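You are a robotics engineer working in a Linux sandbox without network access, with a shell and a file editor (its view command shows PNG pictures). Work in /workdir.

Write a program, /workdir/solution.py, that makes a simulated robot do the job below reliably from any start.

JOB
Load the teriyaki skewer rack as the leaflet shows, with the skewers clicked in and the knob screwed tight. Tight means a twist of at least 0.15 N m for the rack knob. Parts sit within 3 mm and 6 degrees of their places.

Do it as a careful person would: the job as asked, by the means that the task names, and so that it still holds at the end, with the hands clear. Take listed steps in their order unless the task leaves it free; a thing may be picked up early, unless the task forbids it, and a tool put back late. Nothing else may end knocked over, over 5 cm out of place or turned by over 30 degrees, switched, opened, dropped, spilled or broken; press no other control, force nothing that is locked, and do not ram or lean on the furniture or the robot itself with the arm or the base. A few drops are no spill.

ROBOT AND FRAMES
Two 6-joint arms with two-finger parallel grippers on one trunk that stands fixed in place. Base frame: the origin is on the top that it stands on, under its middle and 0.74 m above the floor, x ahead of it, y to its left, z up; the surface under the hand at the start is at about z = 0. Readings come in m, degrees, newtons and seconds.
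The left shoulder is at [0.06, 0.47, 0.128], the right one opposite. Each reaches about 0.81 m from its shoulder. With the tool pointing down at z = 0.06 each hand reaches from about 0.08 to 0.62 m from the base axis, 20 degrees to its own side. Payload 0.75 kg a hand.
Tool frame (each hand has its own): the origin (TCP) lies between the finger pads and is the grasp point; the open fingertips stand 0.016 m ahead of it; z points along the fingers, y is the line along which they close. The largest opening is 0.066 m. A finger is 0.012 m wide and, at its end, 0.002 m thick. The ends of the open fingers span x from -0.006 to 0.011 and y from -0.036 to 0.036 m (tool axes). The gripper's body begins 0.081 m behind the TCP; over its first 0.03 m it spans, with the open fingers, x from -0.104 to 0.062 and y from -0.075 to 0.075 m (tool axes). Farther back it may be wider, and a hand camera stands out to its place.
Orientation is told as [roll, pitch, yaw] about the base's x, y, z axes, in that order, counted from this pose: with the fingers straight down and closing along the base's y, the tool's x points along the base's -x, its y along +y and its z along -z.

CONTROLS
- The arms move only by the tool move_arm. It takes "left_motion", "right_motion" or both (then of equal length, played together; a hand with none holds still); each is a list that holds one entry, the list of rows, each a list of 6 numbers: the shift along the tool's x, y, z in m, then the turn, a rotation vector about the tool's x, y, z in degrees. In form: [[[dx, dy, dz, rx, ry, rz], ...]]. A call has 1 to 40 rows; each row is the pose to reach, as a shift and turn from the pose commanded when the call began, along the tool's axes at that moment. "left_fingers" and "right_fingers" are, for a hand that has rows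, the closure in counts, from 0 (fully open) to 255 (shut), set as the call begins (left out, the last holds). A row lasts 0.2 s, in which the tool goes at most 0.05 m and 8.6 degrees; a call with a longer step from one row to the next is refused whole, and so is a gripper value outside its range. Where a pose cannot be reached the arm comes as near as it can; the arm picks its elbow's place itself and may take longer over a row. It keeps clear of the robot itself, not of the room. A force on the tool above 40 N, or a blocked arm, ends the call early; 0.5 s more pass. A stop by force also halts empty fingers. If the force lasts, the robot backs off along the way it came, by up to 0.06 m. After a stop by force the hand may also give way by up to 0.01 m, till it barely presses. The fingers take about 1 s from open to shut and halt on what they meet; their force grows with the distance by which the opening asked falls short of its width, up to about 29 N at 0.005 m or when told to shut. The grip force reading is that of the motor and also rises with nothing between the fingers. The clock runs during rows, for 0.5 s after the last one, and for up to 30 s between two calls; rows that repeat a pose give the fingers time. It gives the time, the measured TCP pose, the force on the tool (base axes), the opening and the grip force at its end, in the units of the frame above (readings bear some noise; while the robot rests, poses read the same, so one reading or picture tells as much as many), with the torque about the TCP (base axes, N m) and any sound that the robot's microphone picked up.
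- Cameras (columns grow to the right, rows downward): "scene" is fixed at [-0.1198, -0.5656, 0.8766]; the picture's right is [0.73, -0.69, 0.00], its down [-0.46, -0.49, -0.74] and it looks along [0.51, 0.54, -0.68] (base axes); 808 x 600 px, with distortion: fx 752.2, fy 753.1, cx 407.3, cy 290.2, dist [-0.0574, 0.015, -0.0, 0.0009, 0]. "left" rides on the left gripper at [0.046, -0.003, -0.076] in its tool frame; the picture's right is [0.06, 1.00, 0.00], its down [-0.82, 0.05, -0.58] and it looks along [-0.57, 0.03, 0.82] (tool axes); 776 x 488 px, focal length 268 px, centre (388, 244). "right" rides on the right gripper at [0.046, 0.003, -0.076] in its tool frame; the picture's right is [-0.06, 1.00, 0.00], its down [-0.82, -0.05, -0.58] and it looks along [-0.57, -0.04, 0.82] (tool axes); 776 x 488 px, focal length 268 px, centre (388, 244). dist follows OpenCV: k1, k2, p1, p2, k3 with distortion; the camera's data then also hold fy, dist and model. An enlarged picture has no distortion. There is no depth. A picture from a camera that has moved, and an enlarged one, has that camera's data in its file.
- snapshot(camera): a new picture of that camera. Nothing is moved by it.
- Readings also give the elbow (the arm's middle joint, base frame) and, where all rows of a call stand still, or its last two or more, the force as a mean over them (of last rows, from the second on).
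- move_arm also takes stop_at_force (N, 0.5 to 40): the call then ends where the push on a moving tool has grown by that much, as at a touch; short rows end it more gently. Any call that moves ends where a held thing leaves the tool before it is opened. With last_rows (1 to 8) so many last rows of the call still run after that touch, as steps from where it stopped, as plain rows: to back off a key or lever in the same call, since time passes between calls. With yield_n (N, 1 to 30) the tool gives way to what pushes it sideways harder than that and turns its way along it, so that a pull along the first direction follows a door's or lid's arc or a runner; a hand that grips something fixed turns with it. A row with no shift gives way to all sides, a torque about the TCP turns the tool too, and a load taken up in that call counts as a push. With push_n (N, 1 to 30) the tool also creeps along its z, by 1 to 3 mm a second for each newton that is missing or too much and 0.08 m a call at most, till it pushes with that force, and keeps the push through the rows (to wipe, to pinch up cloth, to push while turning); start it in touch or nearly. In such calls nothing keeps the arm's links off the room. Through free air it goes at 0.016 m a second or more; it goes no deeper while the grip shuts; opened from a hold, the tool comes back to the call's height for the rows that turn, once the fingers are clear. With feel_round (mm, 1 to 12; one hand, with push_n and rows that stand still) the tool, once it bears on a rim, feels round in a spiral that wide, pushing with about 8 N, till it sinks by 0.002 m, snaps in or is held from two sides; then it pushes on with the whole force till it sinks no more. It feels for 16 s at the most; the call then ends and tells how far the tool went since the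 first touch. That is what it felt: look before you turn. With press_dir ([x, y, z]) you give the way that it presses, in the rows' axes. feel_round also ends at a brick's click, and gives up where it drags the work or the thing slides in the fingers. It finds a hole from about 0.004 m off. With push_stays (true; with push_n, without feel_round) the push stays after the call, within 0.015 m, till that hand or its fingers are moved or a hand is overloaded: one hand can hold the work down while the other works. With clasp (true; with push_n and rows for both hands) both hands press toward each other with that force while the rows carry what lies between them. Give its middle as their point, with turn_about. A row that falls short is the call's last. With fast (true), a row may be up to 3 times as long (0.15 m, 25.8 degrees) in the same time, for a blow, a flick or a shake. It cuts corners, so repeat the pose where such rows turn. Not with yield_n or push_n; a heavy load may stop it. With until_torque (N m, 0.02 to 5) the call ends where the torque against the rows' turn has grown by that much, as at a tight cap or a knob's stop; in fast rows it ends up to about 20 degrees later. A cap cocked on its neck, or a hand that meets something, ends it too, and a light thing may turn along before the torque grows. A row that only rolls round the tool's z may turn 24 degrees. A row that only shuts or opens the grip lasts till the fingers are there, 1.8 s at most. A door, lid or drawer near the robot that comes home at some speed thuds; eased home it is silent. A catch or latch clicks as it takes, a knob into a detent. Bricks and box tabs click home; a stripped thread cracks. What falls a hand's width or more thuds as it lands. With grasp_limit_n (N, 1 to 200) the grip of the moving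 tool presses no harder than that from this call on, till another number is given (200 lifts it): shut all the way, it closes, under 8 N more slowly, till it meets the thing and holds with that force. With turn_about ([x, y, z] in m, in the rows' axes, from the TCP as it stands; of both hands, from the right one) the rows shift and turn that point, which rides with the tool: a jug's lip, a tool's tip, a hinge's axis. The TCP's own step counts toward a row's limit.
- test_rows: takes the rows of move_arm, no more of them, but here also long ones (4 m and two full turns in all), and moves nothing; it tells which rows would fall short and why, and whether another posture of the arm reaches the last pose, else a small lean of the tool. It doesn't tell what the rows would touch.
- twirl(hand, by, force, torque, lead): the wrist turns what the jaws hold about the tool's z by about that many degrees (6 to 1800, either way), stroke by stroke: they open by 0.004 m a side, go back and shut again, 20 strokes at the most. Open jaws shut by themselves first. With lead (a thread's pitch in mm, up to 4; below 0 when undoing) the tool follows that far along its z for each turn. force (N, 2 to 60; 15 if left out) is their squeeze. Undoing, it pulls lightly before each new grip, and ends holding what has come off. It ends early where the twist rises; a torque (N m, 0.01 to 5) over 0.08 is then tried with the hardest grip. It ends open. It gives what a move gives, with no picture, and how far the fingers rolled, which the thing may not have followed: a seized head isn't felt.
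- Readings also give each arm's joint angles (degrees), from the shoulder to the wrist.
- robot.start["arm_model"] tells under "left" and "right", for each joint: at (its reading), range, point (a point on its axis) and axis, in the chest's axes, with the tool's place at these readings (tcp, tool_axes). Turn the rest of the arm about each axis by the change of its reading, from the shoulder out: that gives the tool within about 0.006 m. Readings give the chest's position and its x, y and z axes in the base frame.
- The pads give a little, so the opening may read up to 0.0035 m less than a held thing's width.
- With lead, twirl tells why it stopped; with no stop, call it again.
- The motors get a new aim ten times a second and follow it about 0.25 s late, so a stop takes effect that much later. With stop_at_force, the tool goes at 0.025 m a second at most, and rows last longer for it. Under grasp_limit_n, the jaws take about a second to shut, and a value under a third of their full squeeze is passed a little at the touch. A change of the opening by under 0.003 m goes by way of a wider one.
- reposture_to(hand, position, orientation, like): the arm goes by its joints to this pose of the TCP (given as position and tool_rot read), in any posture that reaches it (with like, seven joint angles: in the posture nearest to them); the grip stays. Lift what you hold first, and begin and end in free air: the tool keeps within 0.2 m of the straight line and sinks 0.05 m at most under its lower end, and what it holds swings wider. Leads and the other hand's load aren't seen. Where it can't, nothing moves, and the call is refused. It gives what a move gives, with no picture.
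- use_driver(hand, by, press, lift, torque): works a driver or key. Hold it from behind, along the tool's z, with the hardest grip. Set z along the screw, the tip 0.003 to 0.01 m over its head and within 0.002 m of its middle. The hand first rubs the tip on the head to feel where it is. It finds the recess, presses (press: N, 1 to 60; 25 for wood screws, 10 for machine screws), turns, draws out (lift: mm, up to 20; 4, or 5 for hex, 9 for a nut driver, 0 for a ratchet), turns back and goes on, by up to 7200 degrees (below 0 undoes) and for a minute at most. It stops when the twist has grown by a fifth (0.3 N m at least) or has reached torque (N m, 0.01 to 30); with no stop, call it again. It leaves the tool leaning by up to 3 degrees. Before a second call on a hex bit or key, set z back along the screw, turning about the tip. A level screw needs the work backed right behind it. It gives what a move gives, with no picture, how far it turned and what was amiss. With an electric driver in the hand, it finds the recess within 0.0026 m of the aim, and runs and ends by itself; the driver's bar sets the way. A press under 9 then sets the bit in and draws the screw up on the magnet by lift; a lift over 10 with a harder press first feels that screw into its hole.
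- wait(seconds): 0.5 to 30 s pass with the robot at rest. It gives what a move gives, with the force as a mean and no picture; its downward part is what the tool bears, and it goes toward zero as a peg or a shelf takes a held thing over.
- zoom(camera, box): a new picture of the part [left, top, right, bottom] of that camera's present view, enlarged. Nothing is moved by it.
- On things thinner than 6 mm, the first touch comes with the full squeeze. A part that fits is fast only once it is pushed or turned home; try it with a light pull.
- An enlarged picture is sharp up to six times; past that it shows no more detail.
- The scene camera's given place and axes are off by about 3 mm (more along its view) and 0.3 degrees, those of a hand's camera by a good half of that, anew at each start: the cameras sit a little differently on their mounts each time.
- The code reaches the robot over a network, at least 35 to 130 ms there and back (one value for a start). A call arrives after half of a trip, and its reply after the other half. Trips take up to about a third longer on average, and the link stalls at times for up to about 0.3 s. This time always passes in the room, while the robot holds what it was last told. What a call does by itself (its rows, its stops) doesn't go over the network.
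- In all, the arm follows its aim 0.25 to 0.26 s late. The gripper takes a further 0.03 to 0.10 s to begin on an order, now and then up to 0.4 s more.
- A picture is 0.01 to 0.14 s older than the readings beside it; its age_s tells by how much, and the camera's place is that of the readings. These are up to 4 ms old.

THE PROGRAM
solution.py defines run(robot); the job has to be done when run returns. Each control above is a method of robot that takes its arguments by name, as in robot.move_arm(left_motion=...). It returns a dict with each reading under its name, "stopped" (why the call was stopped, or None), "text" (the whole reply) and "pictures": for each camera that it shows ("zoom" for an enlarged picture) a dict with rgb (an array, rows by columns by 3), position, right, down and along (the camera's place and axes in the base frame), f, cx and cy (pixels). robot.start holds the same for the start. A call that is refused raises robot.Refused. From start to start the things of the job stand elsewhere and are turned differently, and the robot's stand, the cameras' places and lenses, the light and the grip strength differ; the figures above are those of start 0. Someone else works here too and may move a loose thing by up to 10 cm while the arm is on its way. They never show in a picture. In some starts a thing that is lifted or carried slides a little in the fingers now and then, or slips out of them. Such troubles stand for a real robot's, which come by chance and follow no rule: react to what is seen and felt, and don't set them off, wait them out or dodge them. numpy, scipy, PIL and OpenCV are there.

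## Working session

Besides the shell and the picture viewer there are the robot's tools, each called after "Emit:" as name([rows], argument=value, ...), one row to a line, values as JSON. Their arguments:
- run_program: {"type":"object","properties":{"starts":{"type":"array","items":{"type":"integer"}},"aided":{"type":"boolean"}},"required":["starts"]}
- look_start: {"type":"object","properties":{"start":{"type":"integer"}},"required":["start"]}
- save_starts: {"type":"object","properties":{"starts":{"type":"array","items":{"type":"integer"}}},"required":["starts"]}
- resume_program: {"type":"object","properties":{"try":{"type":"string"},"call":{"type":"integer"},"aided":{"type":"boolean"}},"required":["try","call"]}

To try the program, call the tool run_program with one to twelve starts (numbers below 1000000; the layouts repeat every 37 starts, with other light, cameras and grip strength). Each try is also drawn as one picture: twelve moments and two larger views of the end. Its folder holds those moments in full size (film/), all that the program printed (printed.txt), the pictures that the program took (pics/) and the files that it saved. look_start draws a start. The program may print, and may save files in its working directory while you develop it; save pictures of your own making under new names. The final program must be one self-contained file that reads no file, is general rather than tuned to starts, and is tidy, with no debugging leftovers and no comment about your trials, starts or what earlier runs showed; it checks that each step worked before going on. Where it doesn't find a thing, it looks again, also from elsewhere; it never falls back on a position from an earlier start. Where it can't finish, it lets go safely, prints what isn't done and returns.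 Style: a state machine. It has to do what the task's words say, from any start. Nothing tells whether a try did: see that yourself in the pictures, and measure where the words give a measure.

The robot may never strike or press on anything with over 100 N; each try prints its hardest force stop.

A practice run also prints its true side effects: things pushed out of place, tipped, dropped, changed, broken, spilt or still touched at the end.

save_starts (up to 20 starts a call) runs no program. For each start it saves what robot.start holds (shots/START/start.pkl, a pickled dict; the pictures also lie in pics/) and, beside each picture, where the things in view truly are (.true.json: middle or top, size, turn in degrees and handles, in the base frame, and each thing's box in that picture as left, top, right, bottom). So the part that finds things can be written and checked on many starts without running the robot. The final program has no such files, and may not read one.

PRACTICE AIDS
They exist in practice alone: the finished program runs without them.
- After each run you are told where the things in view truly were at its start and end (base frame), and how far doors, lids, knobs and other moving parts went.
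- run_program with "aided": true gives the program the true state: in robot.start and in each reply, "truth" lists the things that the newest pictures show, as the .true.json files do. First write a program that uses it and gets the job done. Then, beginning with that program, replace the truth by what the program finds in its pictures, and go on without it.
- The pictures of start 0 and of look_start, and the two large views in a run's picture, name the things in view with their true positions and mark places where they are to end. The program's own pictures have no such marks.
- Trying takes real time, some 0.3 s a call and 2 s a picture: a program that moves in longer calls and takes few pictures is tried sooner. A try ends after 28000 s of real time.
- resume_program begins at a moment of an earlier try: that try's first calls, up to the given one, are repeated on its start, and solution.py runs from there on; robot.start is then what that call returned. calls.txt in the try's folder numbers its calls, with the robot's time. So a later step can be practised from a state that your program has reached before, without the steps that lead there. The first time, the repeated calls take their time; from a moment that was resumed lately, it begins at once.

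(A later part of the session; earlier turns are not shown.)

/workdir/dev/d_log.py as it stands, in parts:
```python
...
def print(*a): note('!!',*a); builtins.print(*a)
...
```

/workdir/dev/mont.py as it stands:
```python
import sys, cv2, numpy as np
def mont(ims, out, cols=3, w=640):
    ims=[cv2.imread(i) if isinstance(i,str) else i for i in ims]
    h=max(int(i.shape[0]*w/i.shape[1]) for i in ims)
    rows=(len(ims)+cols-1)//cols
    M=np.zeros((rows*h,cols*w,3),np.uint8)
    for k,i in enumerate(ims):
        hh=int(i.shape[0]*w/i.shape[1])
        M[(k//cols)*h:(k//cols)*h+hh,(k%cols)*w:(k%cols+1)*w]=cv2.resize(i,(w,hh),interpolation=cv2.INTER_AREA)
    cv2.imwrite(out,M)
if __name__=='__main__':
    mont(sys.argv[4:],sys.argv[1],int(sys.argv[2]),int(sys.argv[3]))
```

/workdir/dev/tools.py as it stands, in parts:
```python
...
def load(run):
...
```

View /workdir/pics/m1.png

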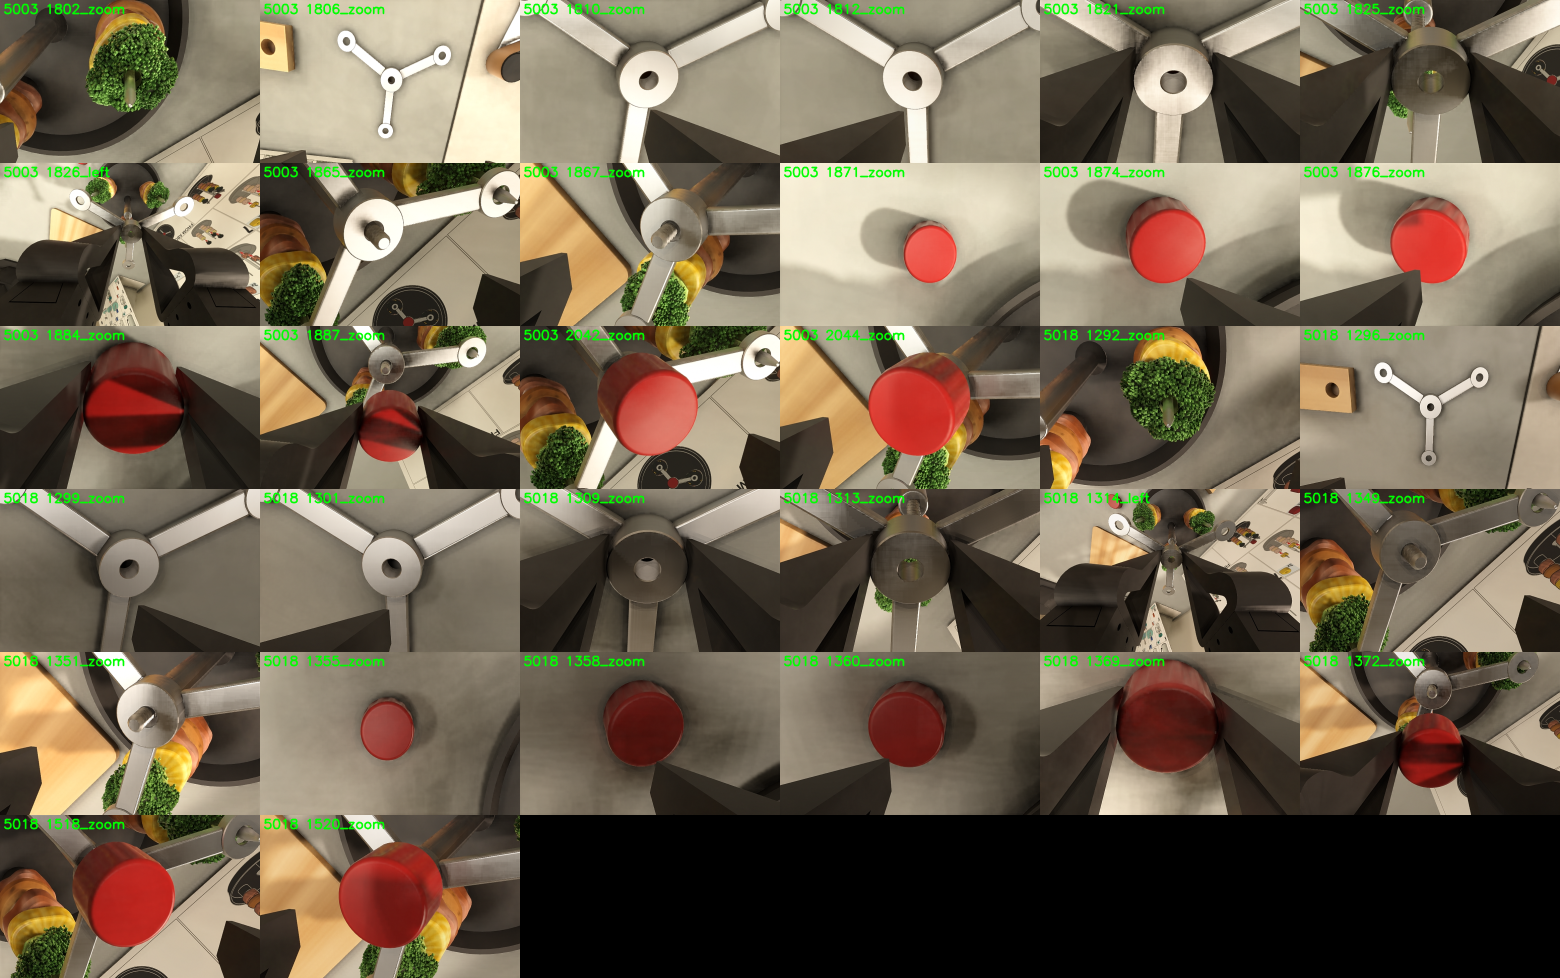

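```bash
cd /workdir; sed -n 1500,1720p solution.py
```

```text
        return self.sight_rack

    def sight_rack(self):
        if self.rack.centre is None:
            return self.search
        self.use(self.left)
        self.rack.sight()
        if self.rack.capped:
            return self.regrip_knob
        if self.none_missing():
            return self.choose_part
        return self.next_step() if self.kind in FOODS and self.on_pile() else self.search

    def search(self):
        """Looks for the rack or for missing parts. It goes on where it left off, if a find came to nothing."""
        rack_lost = self.rack.centre is None
        self.unsearched = self.unsearched or self.search_places()
        while self.unsearched:
            arm, place = self.unsearched.pop(0)
            self.use(arm)
            self.scan(place, 0.12)
            if rack_lost and self.rack.centre is not None:
                self.unsearched = []
                return self.sight_rack
            if not rack_lost and self.none_missing():
                return self.choose_part
        if rack_lost or not self.loose_parts():
            raise Setback(f"no {'rack' if rack_lost else self.kind.name} is to be seen")
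        self.setbacks += 1
        return self.choose_part

    def choose_part(self):
        if self.setbacks >= PATIENCE:
            return self.finish
        if not self.loose_parts():
            return self.search
        part = self.part = self.loose_parts()[0]
        self.grasp = None if part.fallen or (self.astray(part) and self.kind is not SKEWER) else self.plan_grasp()
        return self.approach if self.grasp else self.inspect

    def approach(self):
        """Makes sure that the part still stands there, and measures it from close by."""
        arm, grasp, expected = self.use(self.left), self.grasp, self.part
        self.take_on(expected)
        self.scan(expected.mark, 0.085 if self.kind is SPIDER else 0.045, aside=0.04 * (self.kind is SKEWER))
        there = [part for part in self.loose_parts()
                 if apart(part.mark, expected.mark) < 0.03 and (self.kind in FOODS or not part.fallen)]
        if not there:
            self.doubted.append(expected.mark)
            raise Setback(f"the {self.kind.name} is not where it was")
        if abs(wrap(there[0].yaw - expected.yaw, 120)) > 8:
            raise Setback(f"the {self.kind.name} has been turned")
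        self.take_on(there[0])
        viewpoints, views = grasp.viewpoints(self.part.mark), []
        arm.travel(*viewpoints[0], gap=self.kind.opening)
        for pose in viewpoints:
            arm.move(pose)
            views.append(arm.look_closely(self.part.mark, 0.032))
        mark, axis = stance(self.kind, views, self.part.mark, [])
        if self.kind is SKEWER and not self.setbacks:
            level = at_height(mark, self.rack.centre[2] + SKEWER.level - TRAY.level)
            mark = np.mean([find(view, SKEWER, level, 0.006)[0] for view in views], axis=0)
        if axis[2] < 1:
            return self.inspect
        self.part = self.part._replace(mark=mark)
        return self.pick

    def pick(self):
        arm, grasp, mark = self.arm, self.grasp, self.part.mark
        arm.move(grasp.pose(mark, 0.05), learn=0.5)
        arm.come_down(*grasp.pose(mark))
        self.close_on_part()
        if not self.holding():
            raise Setback(f"the fingers have missed the {self.kind.name}")
        if self.kind is SKEWER and apart(mark, self.rack.seats[self.seat]) < 0.006:
            arm.lower(arm.tcp - 0.02 * UP, grasp.axes, push=22)
            self.let_go()
            return self.check_skewer
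        _, shift, score = self.look_at_held()
        if score > 0.25 and self.kind in FOODS:
            self.shift_held(shift, 1 - 0.002 / max(abs(shift[0]), 0.002))
        elif score > 0.25 and np.linalg.norm(shift) < 0.004:
            self.shift_held(shift, 0)
        arm.move((arm.tcp + 0.045 * UP, grasp.axes), step=0.006, learn=0)
        return {SKEWER: self.seat_skewer, SPIDER: self.seat_spider, KNOB: self.seat_knob}.get(self.kind, self.thread)

    def inspect(self):
        """Looks from several sides at a part that has fallen or lies out of the way, and takes it up."""
        part, marks = self.part, []
        self.take_on(part)
        for arm in self.arms_for(part.mark):
            self.use(arm)
            try:
                if self.kind is SKEWER and part.fallen:
                    mark, axis = flat_stance(self.look_round(part.mark + 0.06 * toward(part.yaw), part.yaw), part)
                else:
                    mark, axis = stance(self.kind, self.look_round(part.mark), part.mark, self.rack.hiders())
            except Setback:
                break
            marks.append(mark)
            self.part, balls = part._replace(mark=mark), self.balls(*KEEP_OFF) + np.r_[mark - marks[0], 0]
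            if self.take_up(axis, balls):
                return self.put_down
            if self.draw_out(axis, balls):
                self.setbacks += 1
                return self.look_for_it(self.rack.opening_near(mark))
        self.doubted.append(part.mark)
        return self.choose_part if self.none_missing() else self.search

    def put_down(self):
        """Sets the held part on a free spot, as nearly upright as the wrist allows."""
        arm, grasp, balls = self.arm, self.grasp, self.balls(*KEEP_OFF)
        self.setbacks += 1
        for share, spot, spin in itertools.product((1, 0.7, 0), self.free_spots(), SPINS):
            heading = arm.heading_to(spot) + spin
            carried, axes = attitude(heading, grasp.tilt), attitude(heading, grasp.tilt + share * grasp.lean)
            position = spot + max(0.024, grasp.hold + self.kind.height) * UP
            lowest = at_height(spot, max(position[2] - 0.016, arm.least_height(axes)))
            position[2] = max(position[2], lowest[2])
            poses = [arm.above(spot, axes), (position + 0.06 * UP, axes), (position, axes)]
            if arm.can_take(arm.route(spot, carried) + poses, arm.gap + 0.016, balls):
                self.carry(spot, carried)
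                arm.move(*poses[:-1], step=0.02)
                resting = np.clip(self.tcp_for(spot + self.kind.height * UP, axes)[2], lowest[2], position[2])
                with contextlib.suppress(Setback):
                    arm.come_down(position + 0.018 * UP, axes, tolerance=0.003)
                    if not arm.lower(at_height(spot, resting), axes, push=8):
                        arm.lower(lowest, axes, push=4.5)
                self.let_go()
                self.laid_out.append(Sighting(self.kind, spot + self.kind.height * UP))
                return self.look_for_it(spot)
        self.carry(self.part.mark - grasp.axes @ self.held, grasp.axes)
        arm.lower(self.part.mark - grasp.axes @ self.held, grasp.axes)
        self.let_go()
        raise Setback(f"there is no free spot for the {self.kind.name}")

    def seat_skewer(self):
        arm, rack = self.arm, self.rack
        for _ in range(3):
            axes, _ = self.delivery()
            socket = rack.seats[self.seat]
            self.carry(self.tcp_for(socket, axes), axes)
            view = self.confirm_hold([socket])
            if view.holds(view.project(socket + 0.008 * toward(np.arange(0, 360, 45)))).all():
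                socket, score = find(view, SOCKET, socket, 0.005)
                if score < 0.15:
                    rack.follow(arm.look())
                    continue
            position = self.tcp_for(socket, axes)
            arm.come_down(position + 0.036 * UP, axes, tolerance=0.003)
            if arm.probe(position + SKEWER.height * UP, axes, 0.009, 0.002, 7) and not arm.heard_snap():
                arm.lower(position - 0.022 * UP, axes, push=22)
            if arm.heard_snap():
                self.let_go()
                return self.check_skewer
        raise Setback("the skewer does not click in")

    def check_skewer(self):
        state = self.next_step()
        self.rack.sight_rods()
        return state

    def thread(self):
        """Passes a piece over the skewer's tip and takes it as far down as the hand has room."""
        arm, kind = self.arm, self.kind
        tip = self.rack.seats[self.seat] + ROD_LENGTH * UP
        axes, lowest = self.delivery()
        self.carry(self.tcp_for(tip, axes), axes)
        self.confirm_hold()
        foot, top = tip - 0.055 * UP, tip - 0.025 * UP
        found = find_rod(arm.look_closely([foot, top], 0.012), foot, top, (0.003, 0.003))
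        if found[2] < 0.25:
            raise Setback("the rack has been moved")
        entry = self.tcp_for(tip + kind.height * UP, axes)
        if not arm.probe(entry, axes, 0.0105, 0.0025, 7):
            raise Setback("the piece does not pass the tip")
        for z in np.linspace(arm.tcp[2], lowest, 5)[1:]:
            arm.move((at_height(entry, z), axes), step=0.005, learn=0)
            if arm.tcp[2] > z + 0.004:
                break
        if arm.tcp[2] > entry[2] - 0.02:
            raise Setback("the piece sticks on the tip")
        self.let_go()
        return self.check_pile

    def check_pile(self):
        if not self.on_pile():
            raise Setback(f"the {self.kind.name} is not on its skewer")
        return self.next_step()

    def seat_spider(self):
        """Turns the spider's eyelets over the skewers' tips and lets it down on the stud."""
        arm, rack = self.arm, self.rack
        hub = rack.stud + HUB_TOP * UP
        yaw = rack.yaw + np.mean(wrap(bearing((rack.seats - rack.stud).T) - SEAT_BEARINGS - rack.yaw))
        axes, _ = self.delivery()
        for _ in range(2):
            self.carry(hub, axes)
            self.confirm_hold()
            view = arm.look()
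            rack.check_place(view)
            hanging = view.tcp + view.tool_axes @ self.held
            spokes, score = find_spokes(view, hanging)
            if score < 0.22:
                raise Setback("the spider hangs askew")
            hanging, lean = fit_spider(view, hanging, spokes)
            self.held = (hanging - view.tcp) @ view.tool_axes
            axes = turn(UP * np.radians(wrap(yaw - spokes, 120))) @ lean.T @ view.tool_axes
            position = self.tcp_for(hub, axes)
            if arm.probe(position + 0.0285 * UP, axes, 0.016, 0.0012, 9):
                arm.lower(position - 0.01 * UP, axes)
            if arm.tcp[2] < position[2] + 0.006:
                self.let_go()
                return self.check_spider
        raise Setback("the spider does not go down")

    def check_spider(self):
        self.rack.braced = True
        state = self.next_step()
        self.rack.sight_hub()
        return state
```

```bash
cd /workdir/dev; cat > t61.py <<'E'
import cv2,glob,os,sys
from mont import mont
P=sorted(glob.glob(f'/workdir/runs/045_start5024/pics/*.png'),key=lambda s:int(os.path.basename(s).split('_')[0]))
print(len(P))
A=[]
for p in P:
    im=cv2.imread(p);im=cv2.resize(im,(776,488));cv2.putText(im,os.path.basename(p).split('_')[0],(10,90),0,3.3,(0,255,0),8);A.append(im)
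mont(A[:110],'/workdir/pics/m1.png',11,150);mont(A[110:],'/workdir/pics/m2.png',11,150)
E
python t61.py
```

```text
216
```

View /workdir/pics/m1.png

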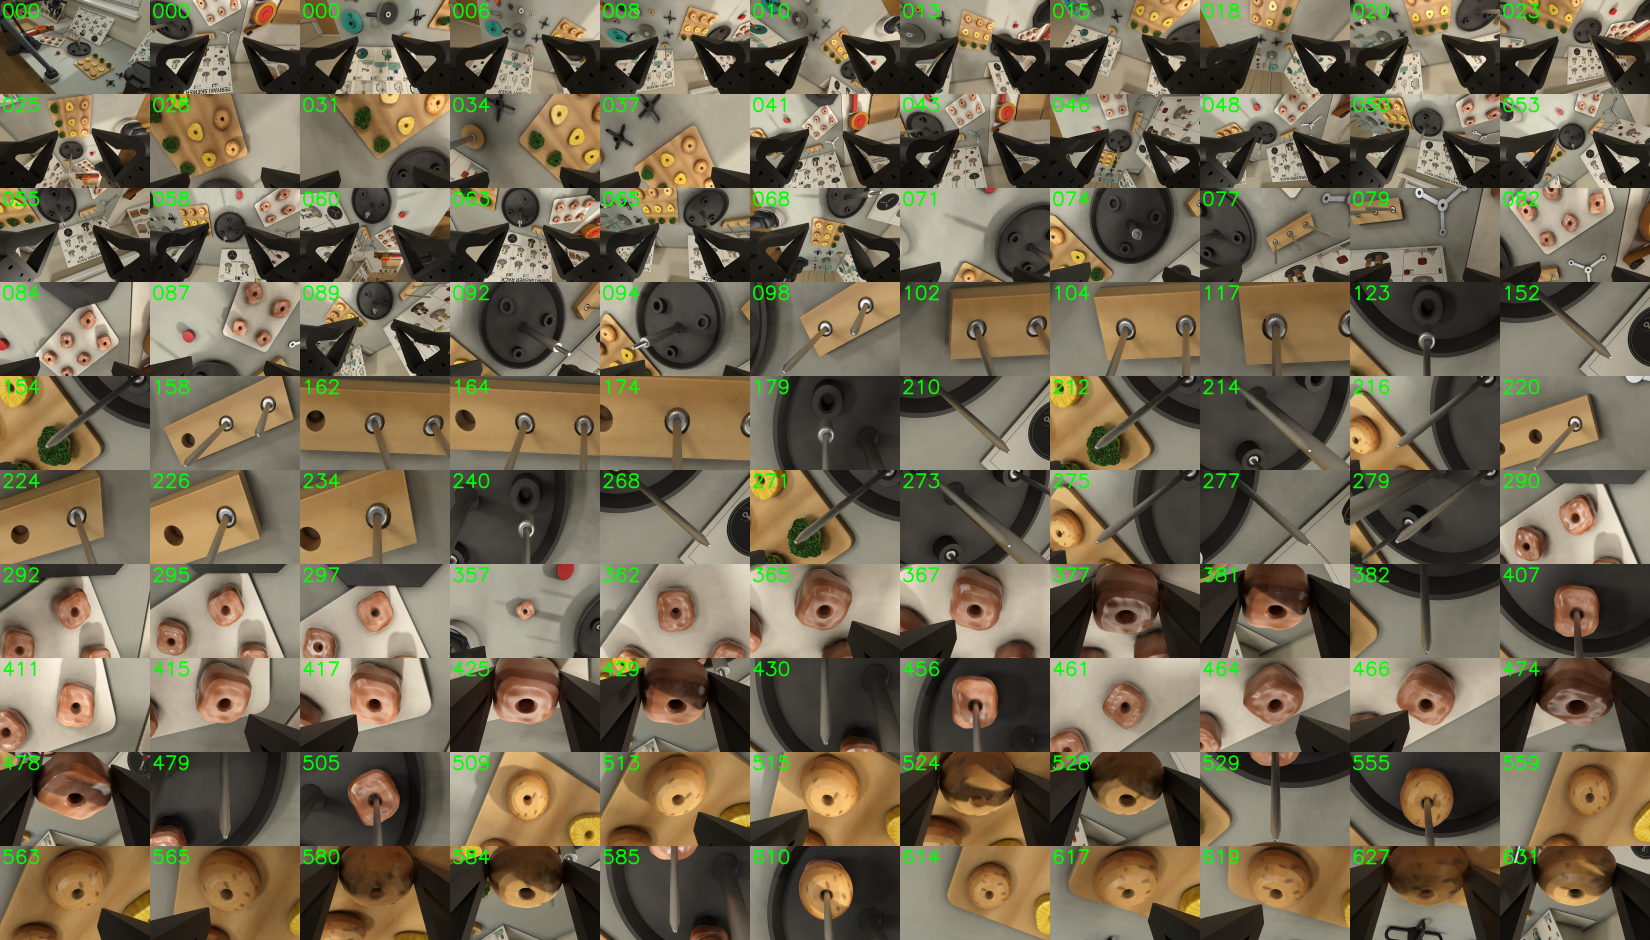

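View /workdir/pics/m2.png

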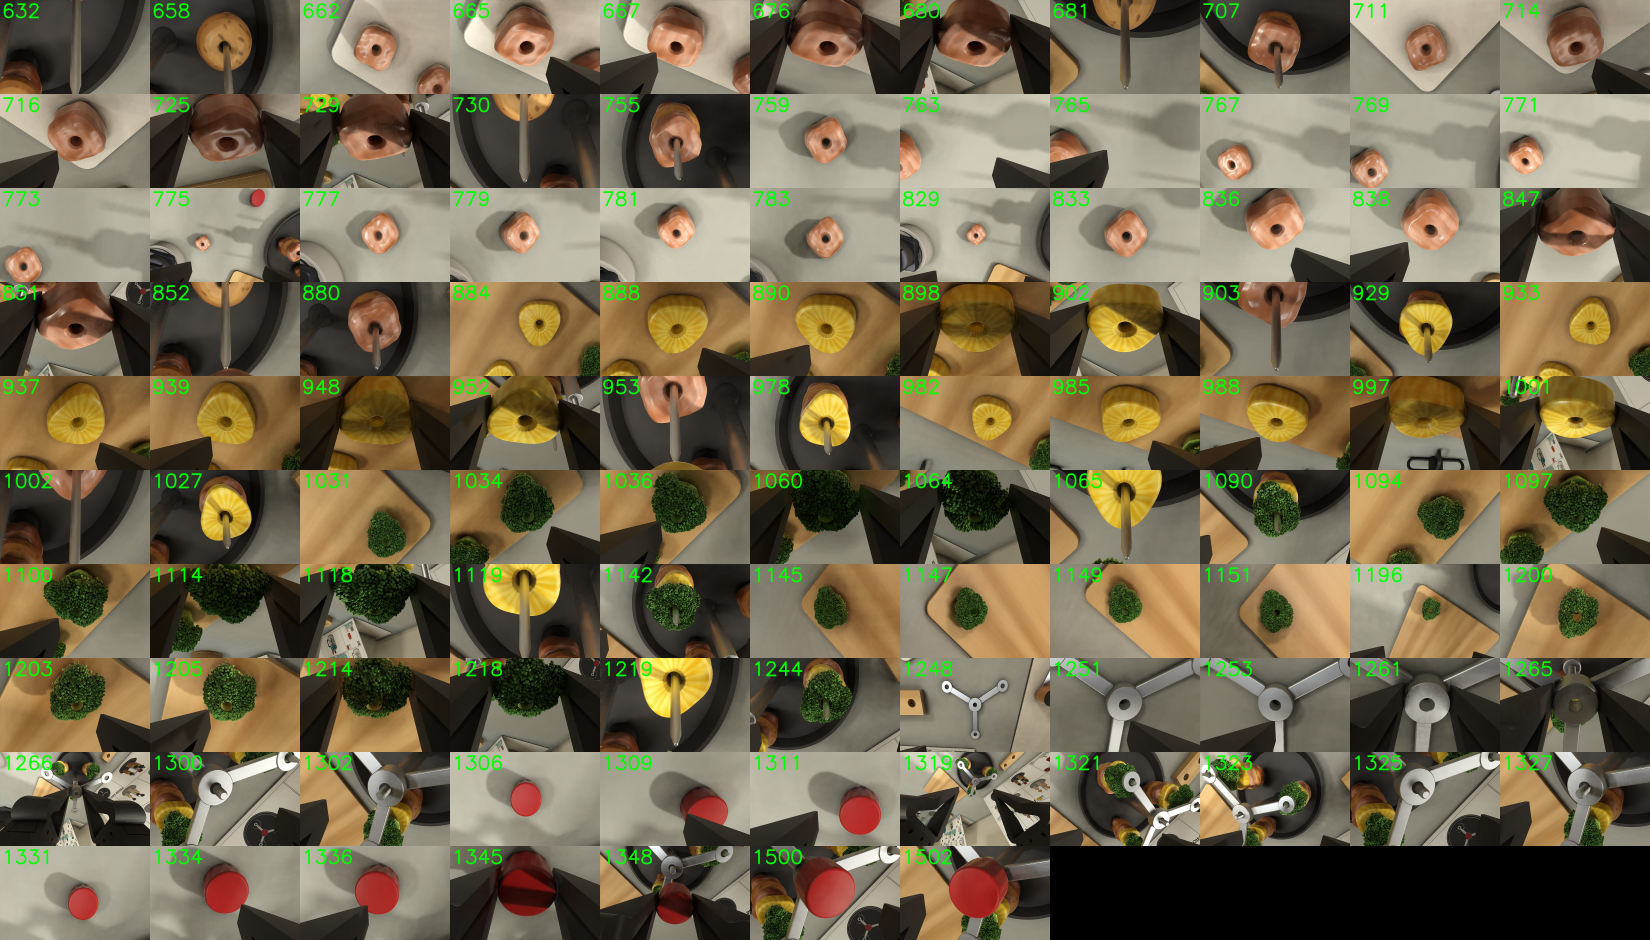

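```bash
cd /workdir; grep -n "^def \|^class \|    def " solution.py | sed -n 1,200p; sed -n '/^def stance/,/^def flat_stance/p' solution.py; sed -n '/^def find(/,/^def /p' solution.py; sed -n '/def come_down/,/def lower/p' solution.py; cat runs/045_start5024/pics/1309_zoom.json
```

```text
20:class Setback(Exception):
26:def turn(vector):
30:def turn_vector(matrix):
34:def attitude(heading, tilt=0.0, spin=0.0, roll=0.0):
40:def unit(vector):
44:def toward(degrees):
49:def bearing(vector):
53:def heading_of(axes):
57:def tilt_of(axes):
61:def wrap(degrees, period=360.0):
65:def at_height(point, z):
69:def apart(a, b):
74:def off_segment(points, start, end):
81:def camera_pose(picture):
86:class View:
89:    def __init__(self, picture, arm):
96:    def place(self, tool, mount):
101:    def project(self, points):
105:    def holds(self, pixels):
111:class Arm:
126:    def __init__(self, robot, side):
140:    def chain(self, joints):
151:    def solve(self, position, axes, seed):
163:    def joint_error(self, joints, errors):
171:    def true_pose(self, joints, errors):
174:    def mount(self, errors):
177:    def joints_for(self, position, axes, seed):
181:    def read(self, reply):
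191:    def command_for(self, joints, lead=0.0):
198:    def rows(self, commands):
204:    def play(self, commands, gap=None, **options):
220:    def way(self, poses, step=0.03):
231:    def move(self, *poses, step=0.03, learn=0.3, **options):
241:    def heading_to(self, place):
244:    def wrist_for(self, position, axes):
252:    def reaches(self, position, axes):
256:    def above(self, place, axes, height=TRAVEL_HEIGHT):
269:    def route(self, place, axes, height=TRAVEL_HEIGHT):
282:    def descent(self, position, axes):
286:    def travel(self, place, axes, height=TRAVEL_HEIGHT, **options):
289:    def watch(self, place, ahead=0.0, aside=0.0, height=TRAVEL_HEIGHT):
299:    def has_room(self, position, axes, gap, balls, margin=0.003):
307:    def least_height(self, axes):
311:    def can_take(self, poses, gap, balls):
326:    def come_down(self, position, axes, tolerance=0.0012):
339:    def lower(self, position, axes, push=11.0):
347:    def heard_snap(self):
350:    def probe(self, entry, axes, depth, spacing, tries):
360:    def grip(self, gap, **options):
370:    def view_of(self, picture):
378:    def look(self):
381:    def look_closely(self, points, margin):
395:def find_features(view):
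399:    def flat(mapped):
412:def find_tracks(views):
417:    def root(node):
443:def meet(eyes, rays):
450:def calibrate(arm, views):
469:    def cameras(values):
475:    def gather(index, values, length):
515:class Kind(NamedTuple):
568:class Sighting(NamedTuple):
577:class Plan:
580:    def __init__(self, view, middle, half, grain):
590:    def peaks(self, score, within, least=-1.0):
601:def grain_at(view, point):
605:def slopes(image, blur):
610:def edge_field(rgb, blur=1.2, faint=2.0):
618:def band(inner, outer, grain):
627:def ring_score(plan, radius):
634:def mean_round(image, inner, outer, grain):
638:def crown_score(plan, cast, ring):
649:def within_hues(rgb, hues, slack=1.0):
657:def colour_score(plan, hues, radius, cast):
666:def find_all(view, kind, middle, within, least=-1.0):
681:def find(view, kind, middle, within):
685:def strip_along(view, line, reach, grain):
693:def find_rod(view, foot, top, within):
710:def find_flat_skewer(view, middle, within, yaws):
715:    def stripe(image, inner, outer):
737:def find_ferrule(views, line):
747:def find_eyelets(view, hub, yaw):
754:def find_spokes(view, hub):
764:def fit_spider(view, hub, yaw):
770:    def misses(change):
778:def colour_layers(kind, rgb):
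787:def find_blobs(view, kind, middle, within):
799:def skin(kind):
813:def fit_body(kind, views, guess, hiders):
824:    def cover(poses):
848:def shows_underside(kind, views, mark):
862:def rod_over(view, ferrule):
867:def spot_stray_skewers(view, middle, within):
876:def spot_parts(view, middle, within):
896:def colour_cast(views):
904:def measure(kind, views, guess, within):
921:def appearances(kind, view, guess):
929:def stance(kind, views, guess, hiders):
949:def flat_stance(views, part):
967:def column(foot, height, radius):
972:def easel_balls(points):
984:class Rack:
987:    def __init__(self, arm):
994:    def pile_top(self, seat):
997:    def topmost(self, seat):
1003:    def balls(self):
1013:    def hiders(self):
1019:    def opening_near(self, place):
1024:    def sight(self):
1043:    def find_seats(self, views):
1053:    def follow(self, view):
1061:    def sight_rods(self):
1066:    def sight_rod(self, seat):
1082:    def sight_hub(self):
1096:    def check_place(self, view):
1103:class Grasp(NamedTuple):
1111:    def axes(self):
1114:    def pose(self, mark, rise=0.0):
1117:    def viewpoints(self, mark):
1122:def rescue_grasps(part, axis, radial):
1177:class Job:
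1180:    def __init__(self, robot):
1192:    def kind(self):
1196:    def seat(self):
1201:    def use(self, arm):
1208:    def park(self):
1211:    def scan(self, place, within, aside=0.0):
1222:    def record(self, view, place, within):
1231:    def hidden(self, place, view):
1235:    def is_loose(self, part, view):
1242:    def astray(self, part):
1246:    def needed(self):
1249:    def doubts(self, part):
1253:    def none_missing(self):
1256:    def loose_parts(self):
1265:    def take_on(self, part):
1269:    def arms_for(self, place):
1274:    def balls(self, *more):
1284:    def plan_grasp(self):
1298:    def free_spots(self):
1314:    def plan_delivery(self, tilt):
1333:    def delivery(self):
1339:    def tcp_for(self, mark, axes):
1343:    def look_at_held(self, also=()):
1353:    def shift_held(self, shift, upright):
1361:    def confirm_hold(self, also=()):
1369:    def holding(self):
1372:    def close_on_part(self):
1377:    def carry(self, place, axes):
1390:    def let_go(self):
1397:    def search_places(self):
1408:    def on_pile(self):
1419:    def look_round(self, place, along=None):
1428:    def take_up(self, axis, balls):
1446:    def draw_out(self, axis, balls):
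1470:    def look_for_it(self, place):
1479:    def start(self):
1484:    def calibrate_arms(self):
1502:    def sight_rack(self):
1513:    def search(self):
1531:    def choose_part(self):
1540:    def approach(self):
1567:    def pick(self):
1586:    def inspect(self):
1609:    def put_down(self):
1636:    def seat_skewer(self):
1657:    def check_skewer(self):
1662:    def thread(self):
1685:    def check_pile(self):
1690:    def seat_spider(self):
1716:    def check_spider(self):
1722:    def seat_knob(self):
1741:    def stroke(self):
1749:    def is_tight(self):
1753:    def turn_knob(self):
1778:    def swing(self, end):
1785:    def regrip_knob(self):
1801:    def check_knob(self):
1809:    def next_step(self):
1816:    def recover(self):
1826:    def finish(self):
1831:def run(robot):
def stance(kind, views, guess, hiders):
    """The mark and the axis of a part that stands, or of a compact one whichever way it lies."""
    centre, axis, share = guess - kind.height / 2 * UP, UP, 0.0
    if kind.outline and (kind is not MUSHROOM or any(any(find_blobs(view, kind, guess, 0.02)) for view in views)):
        centre, axis, share = fit_body(kind, views, centre, hiders)
    if share < -0.2:
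        raise Setback(f"the colours are not those of the {kind.name}")
    if axis[2] > (0.68 if kind is BROCCOLI else 0.5) or share < 0.35:
        pairs = itertools.combinations(views, 2)
        for pair, looks in itertools.product(pairs, appearances(kind, views[0], guess)):
            with contextlib.suppress(Setback):
                mark = measure(looks, pair, guess, 0.016)
                return (mark - kind.height * UP, -UP) if shows_underside(kind, pair, mark) else (mark, UP)
    if share < 0.35:
        raise Setback(f"the {kind.name} cannot be measured")
    if kind is BROCCOLI:
        axis = unit(at_height(axis, min(axis[2], RESTING_SLOPE * np.hypot(*axis[:2]))))
    return centre + kind.height / 2 * axis, axis


def flat_stance(views, part):
def find(view, kind, middle, within):
    return next(find_all(view, kind, middle, within), (middle, 0.0))


def strip_along(view, line, reach, grain):
    def come_down(self, position, axes, tolerance=0.0012):
        """Arrives from above in short steps, so that friction drags the same way all along."""
        for _ in range(4):
            for rise in (0.012, 0.006, 0.002):
                self.move((position + rise * UP, axes), step=0.012, learn=0.5)
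                if self.force[2] > 15:
                    raise Setback("the hand has met something")
            for _ in range(3):
                if self.tcp[2] > position[2] + 0.0007:
                    self.move((position, axes), learn=0.4)
            if apart(self.tcp, position) < tolerance and abs(self.tcp[2] - position[2]) < 0.0015:
                return

    def lower(self, position, axes, push=11.0):
{"position": [0.1142, 0.2399, 0.1593], "right": [0.8295, 0.5551, -0.062], "down": [0.4861, -0.6628, 0.5695], "along": [0.275, -0.5025, -0.8196], "f": 1079.3, "cx": 174.2, "cy": 540.4, "age_s": 0.033}
```

```bash
cd /workdir/dev; cat > t62.py <<'E'
import cv2,glob,os,sys,json,numpy as np
from mont import mont
A=[]
for n in (1306,1309,1311,1331,1334,1336):
    p=f'/workdir/runs/045_start5024/pics/{n}_zoom.png'
    im=cv2.imread(p);j=json.load(open(p[:-3]+'json'))
    cv2.drawMarker(im,(im.shape[1]//2,im.shape[0]//2),(0,255,0),0,30,2)
    cv2.putText(im,str(n),(10,40),0,1.3,(0,255,0),3);A.append(im)
mont(A,'/workdir/pics/m1.png',3,500)
E
python t62.py
```

```text
(no output)
```

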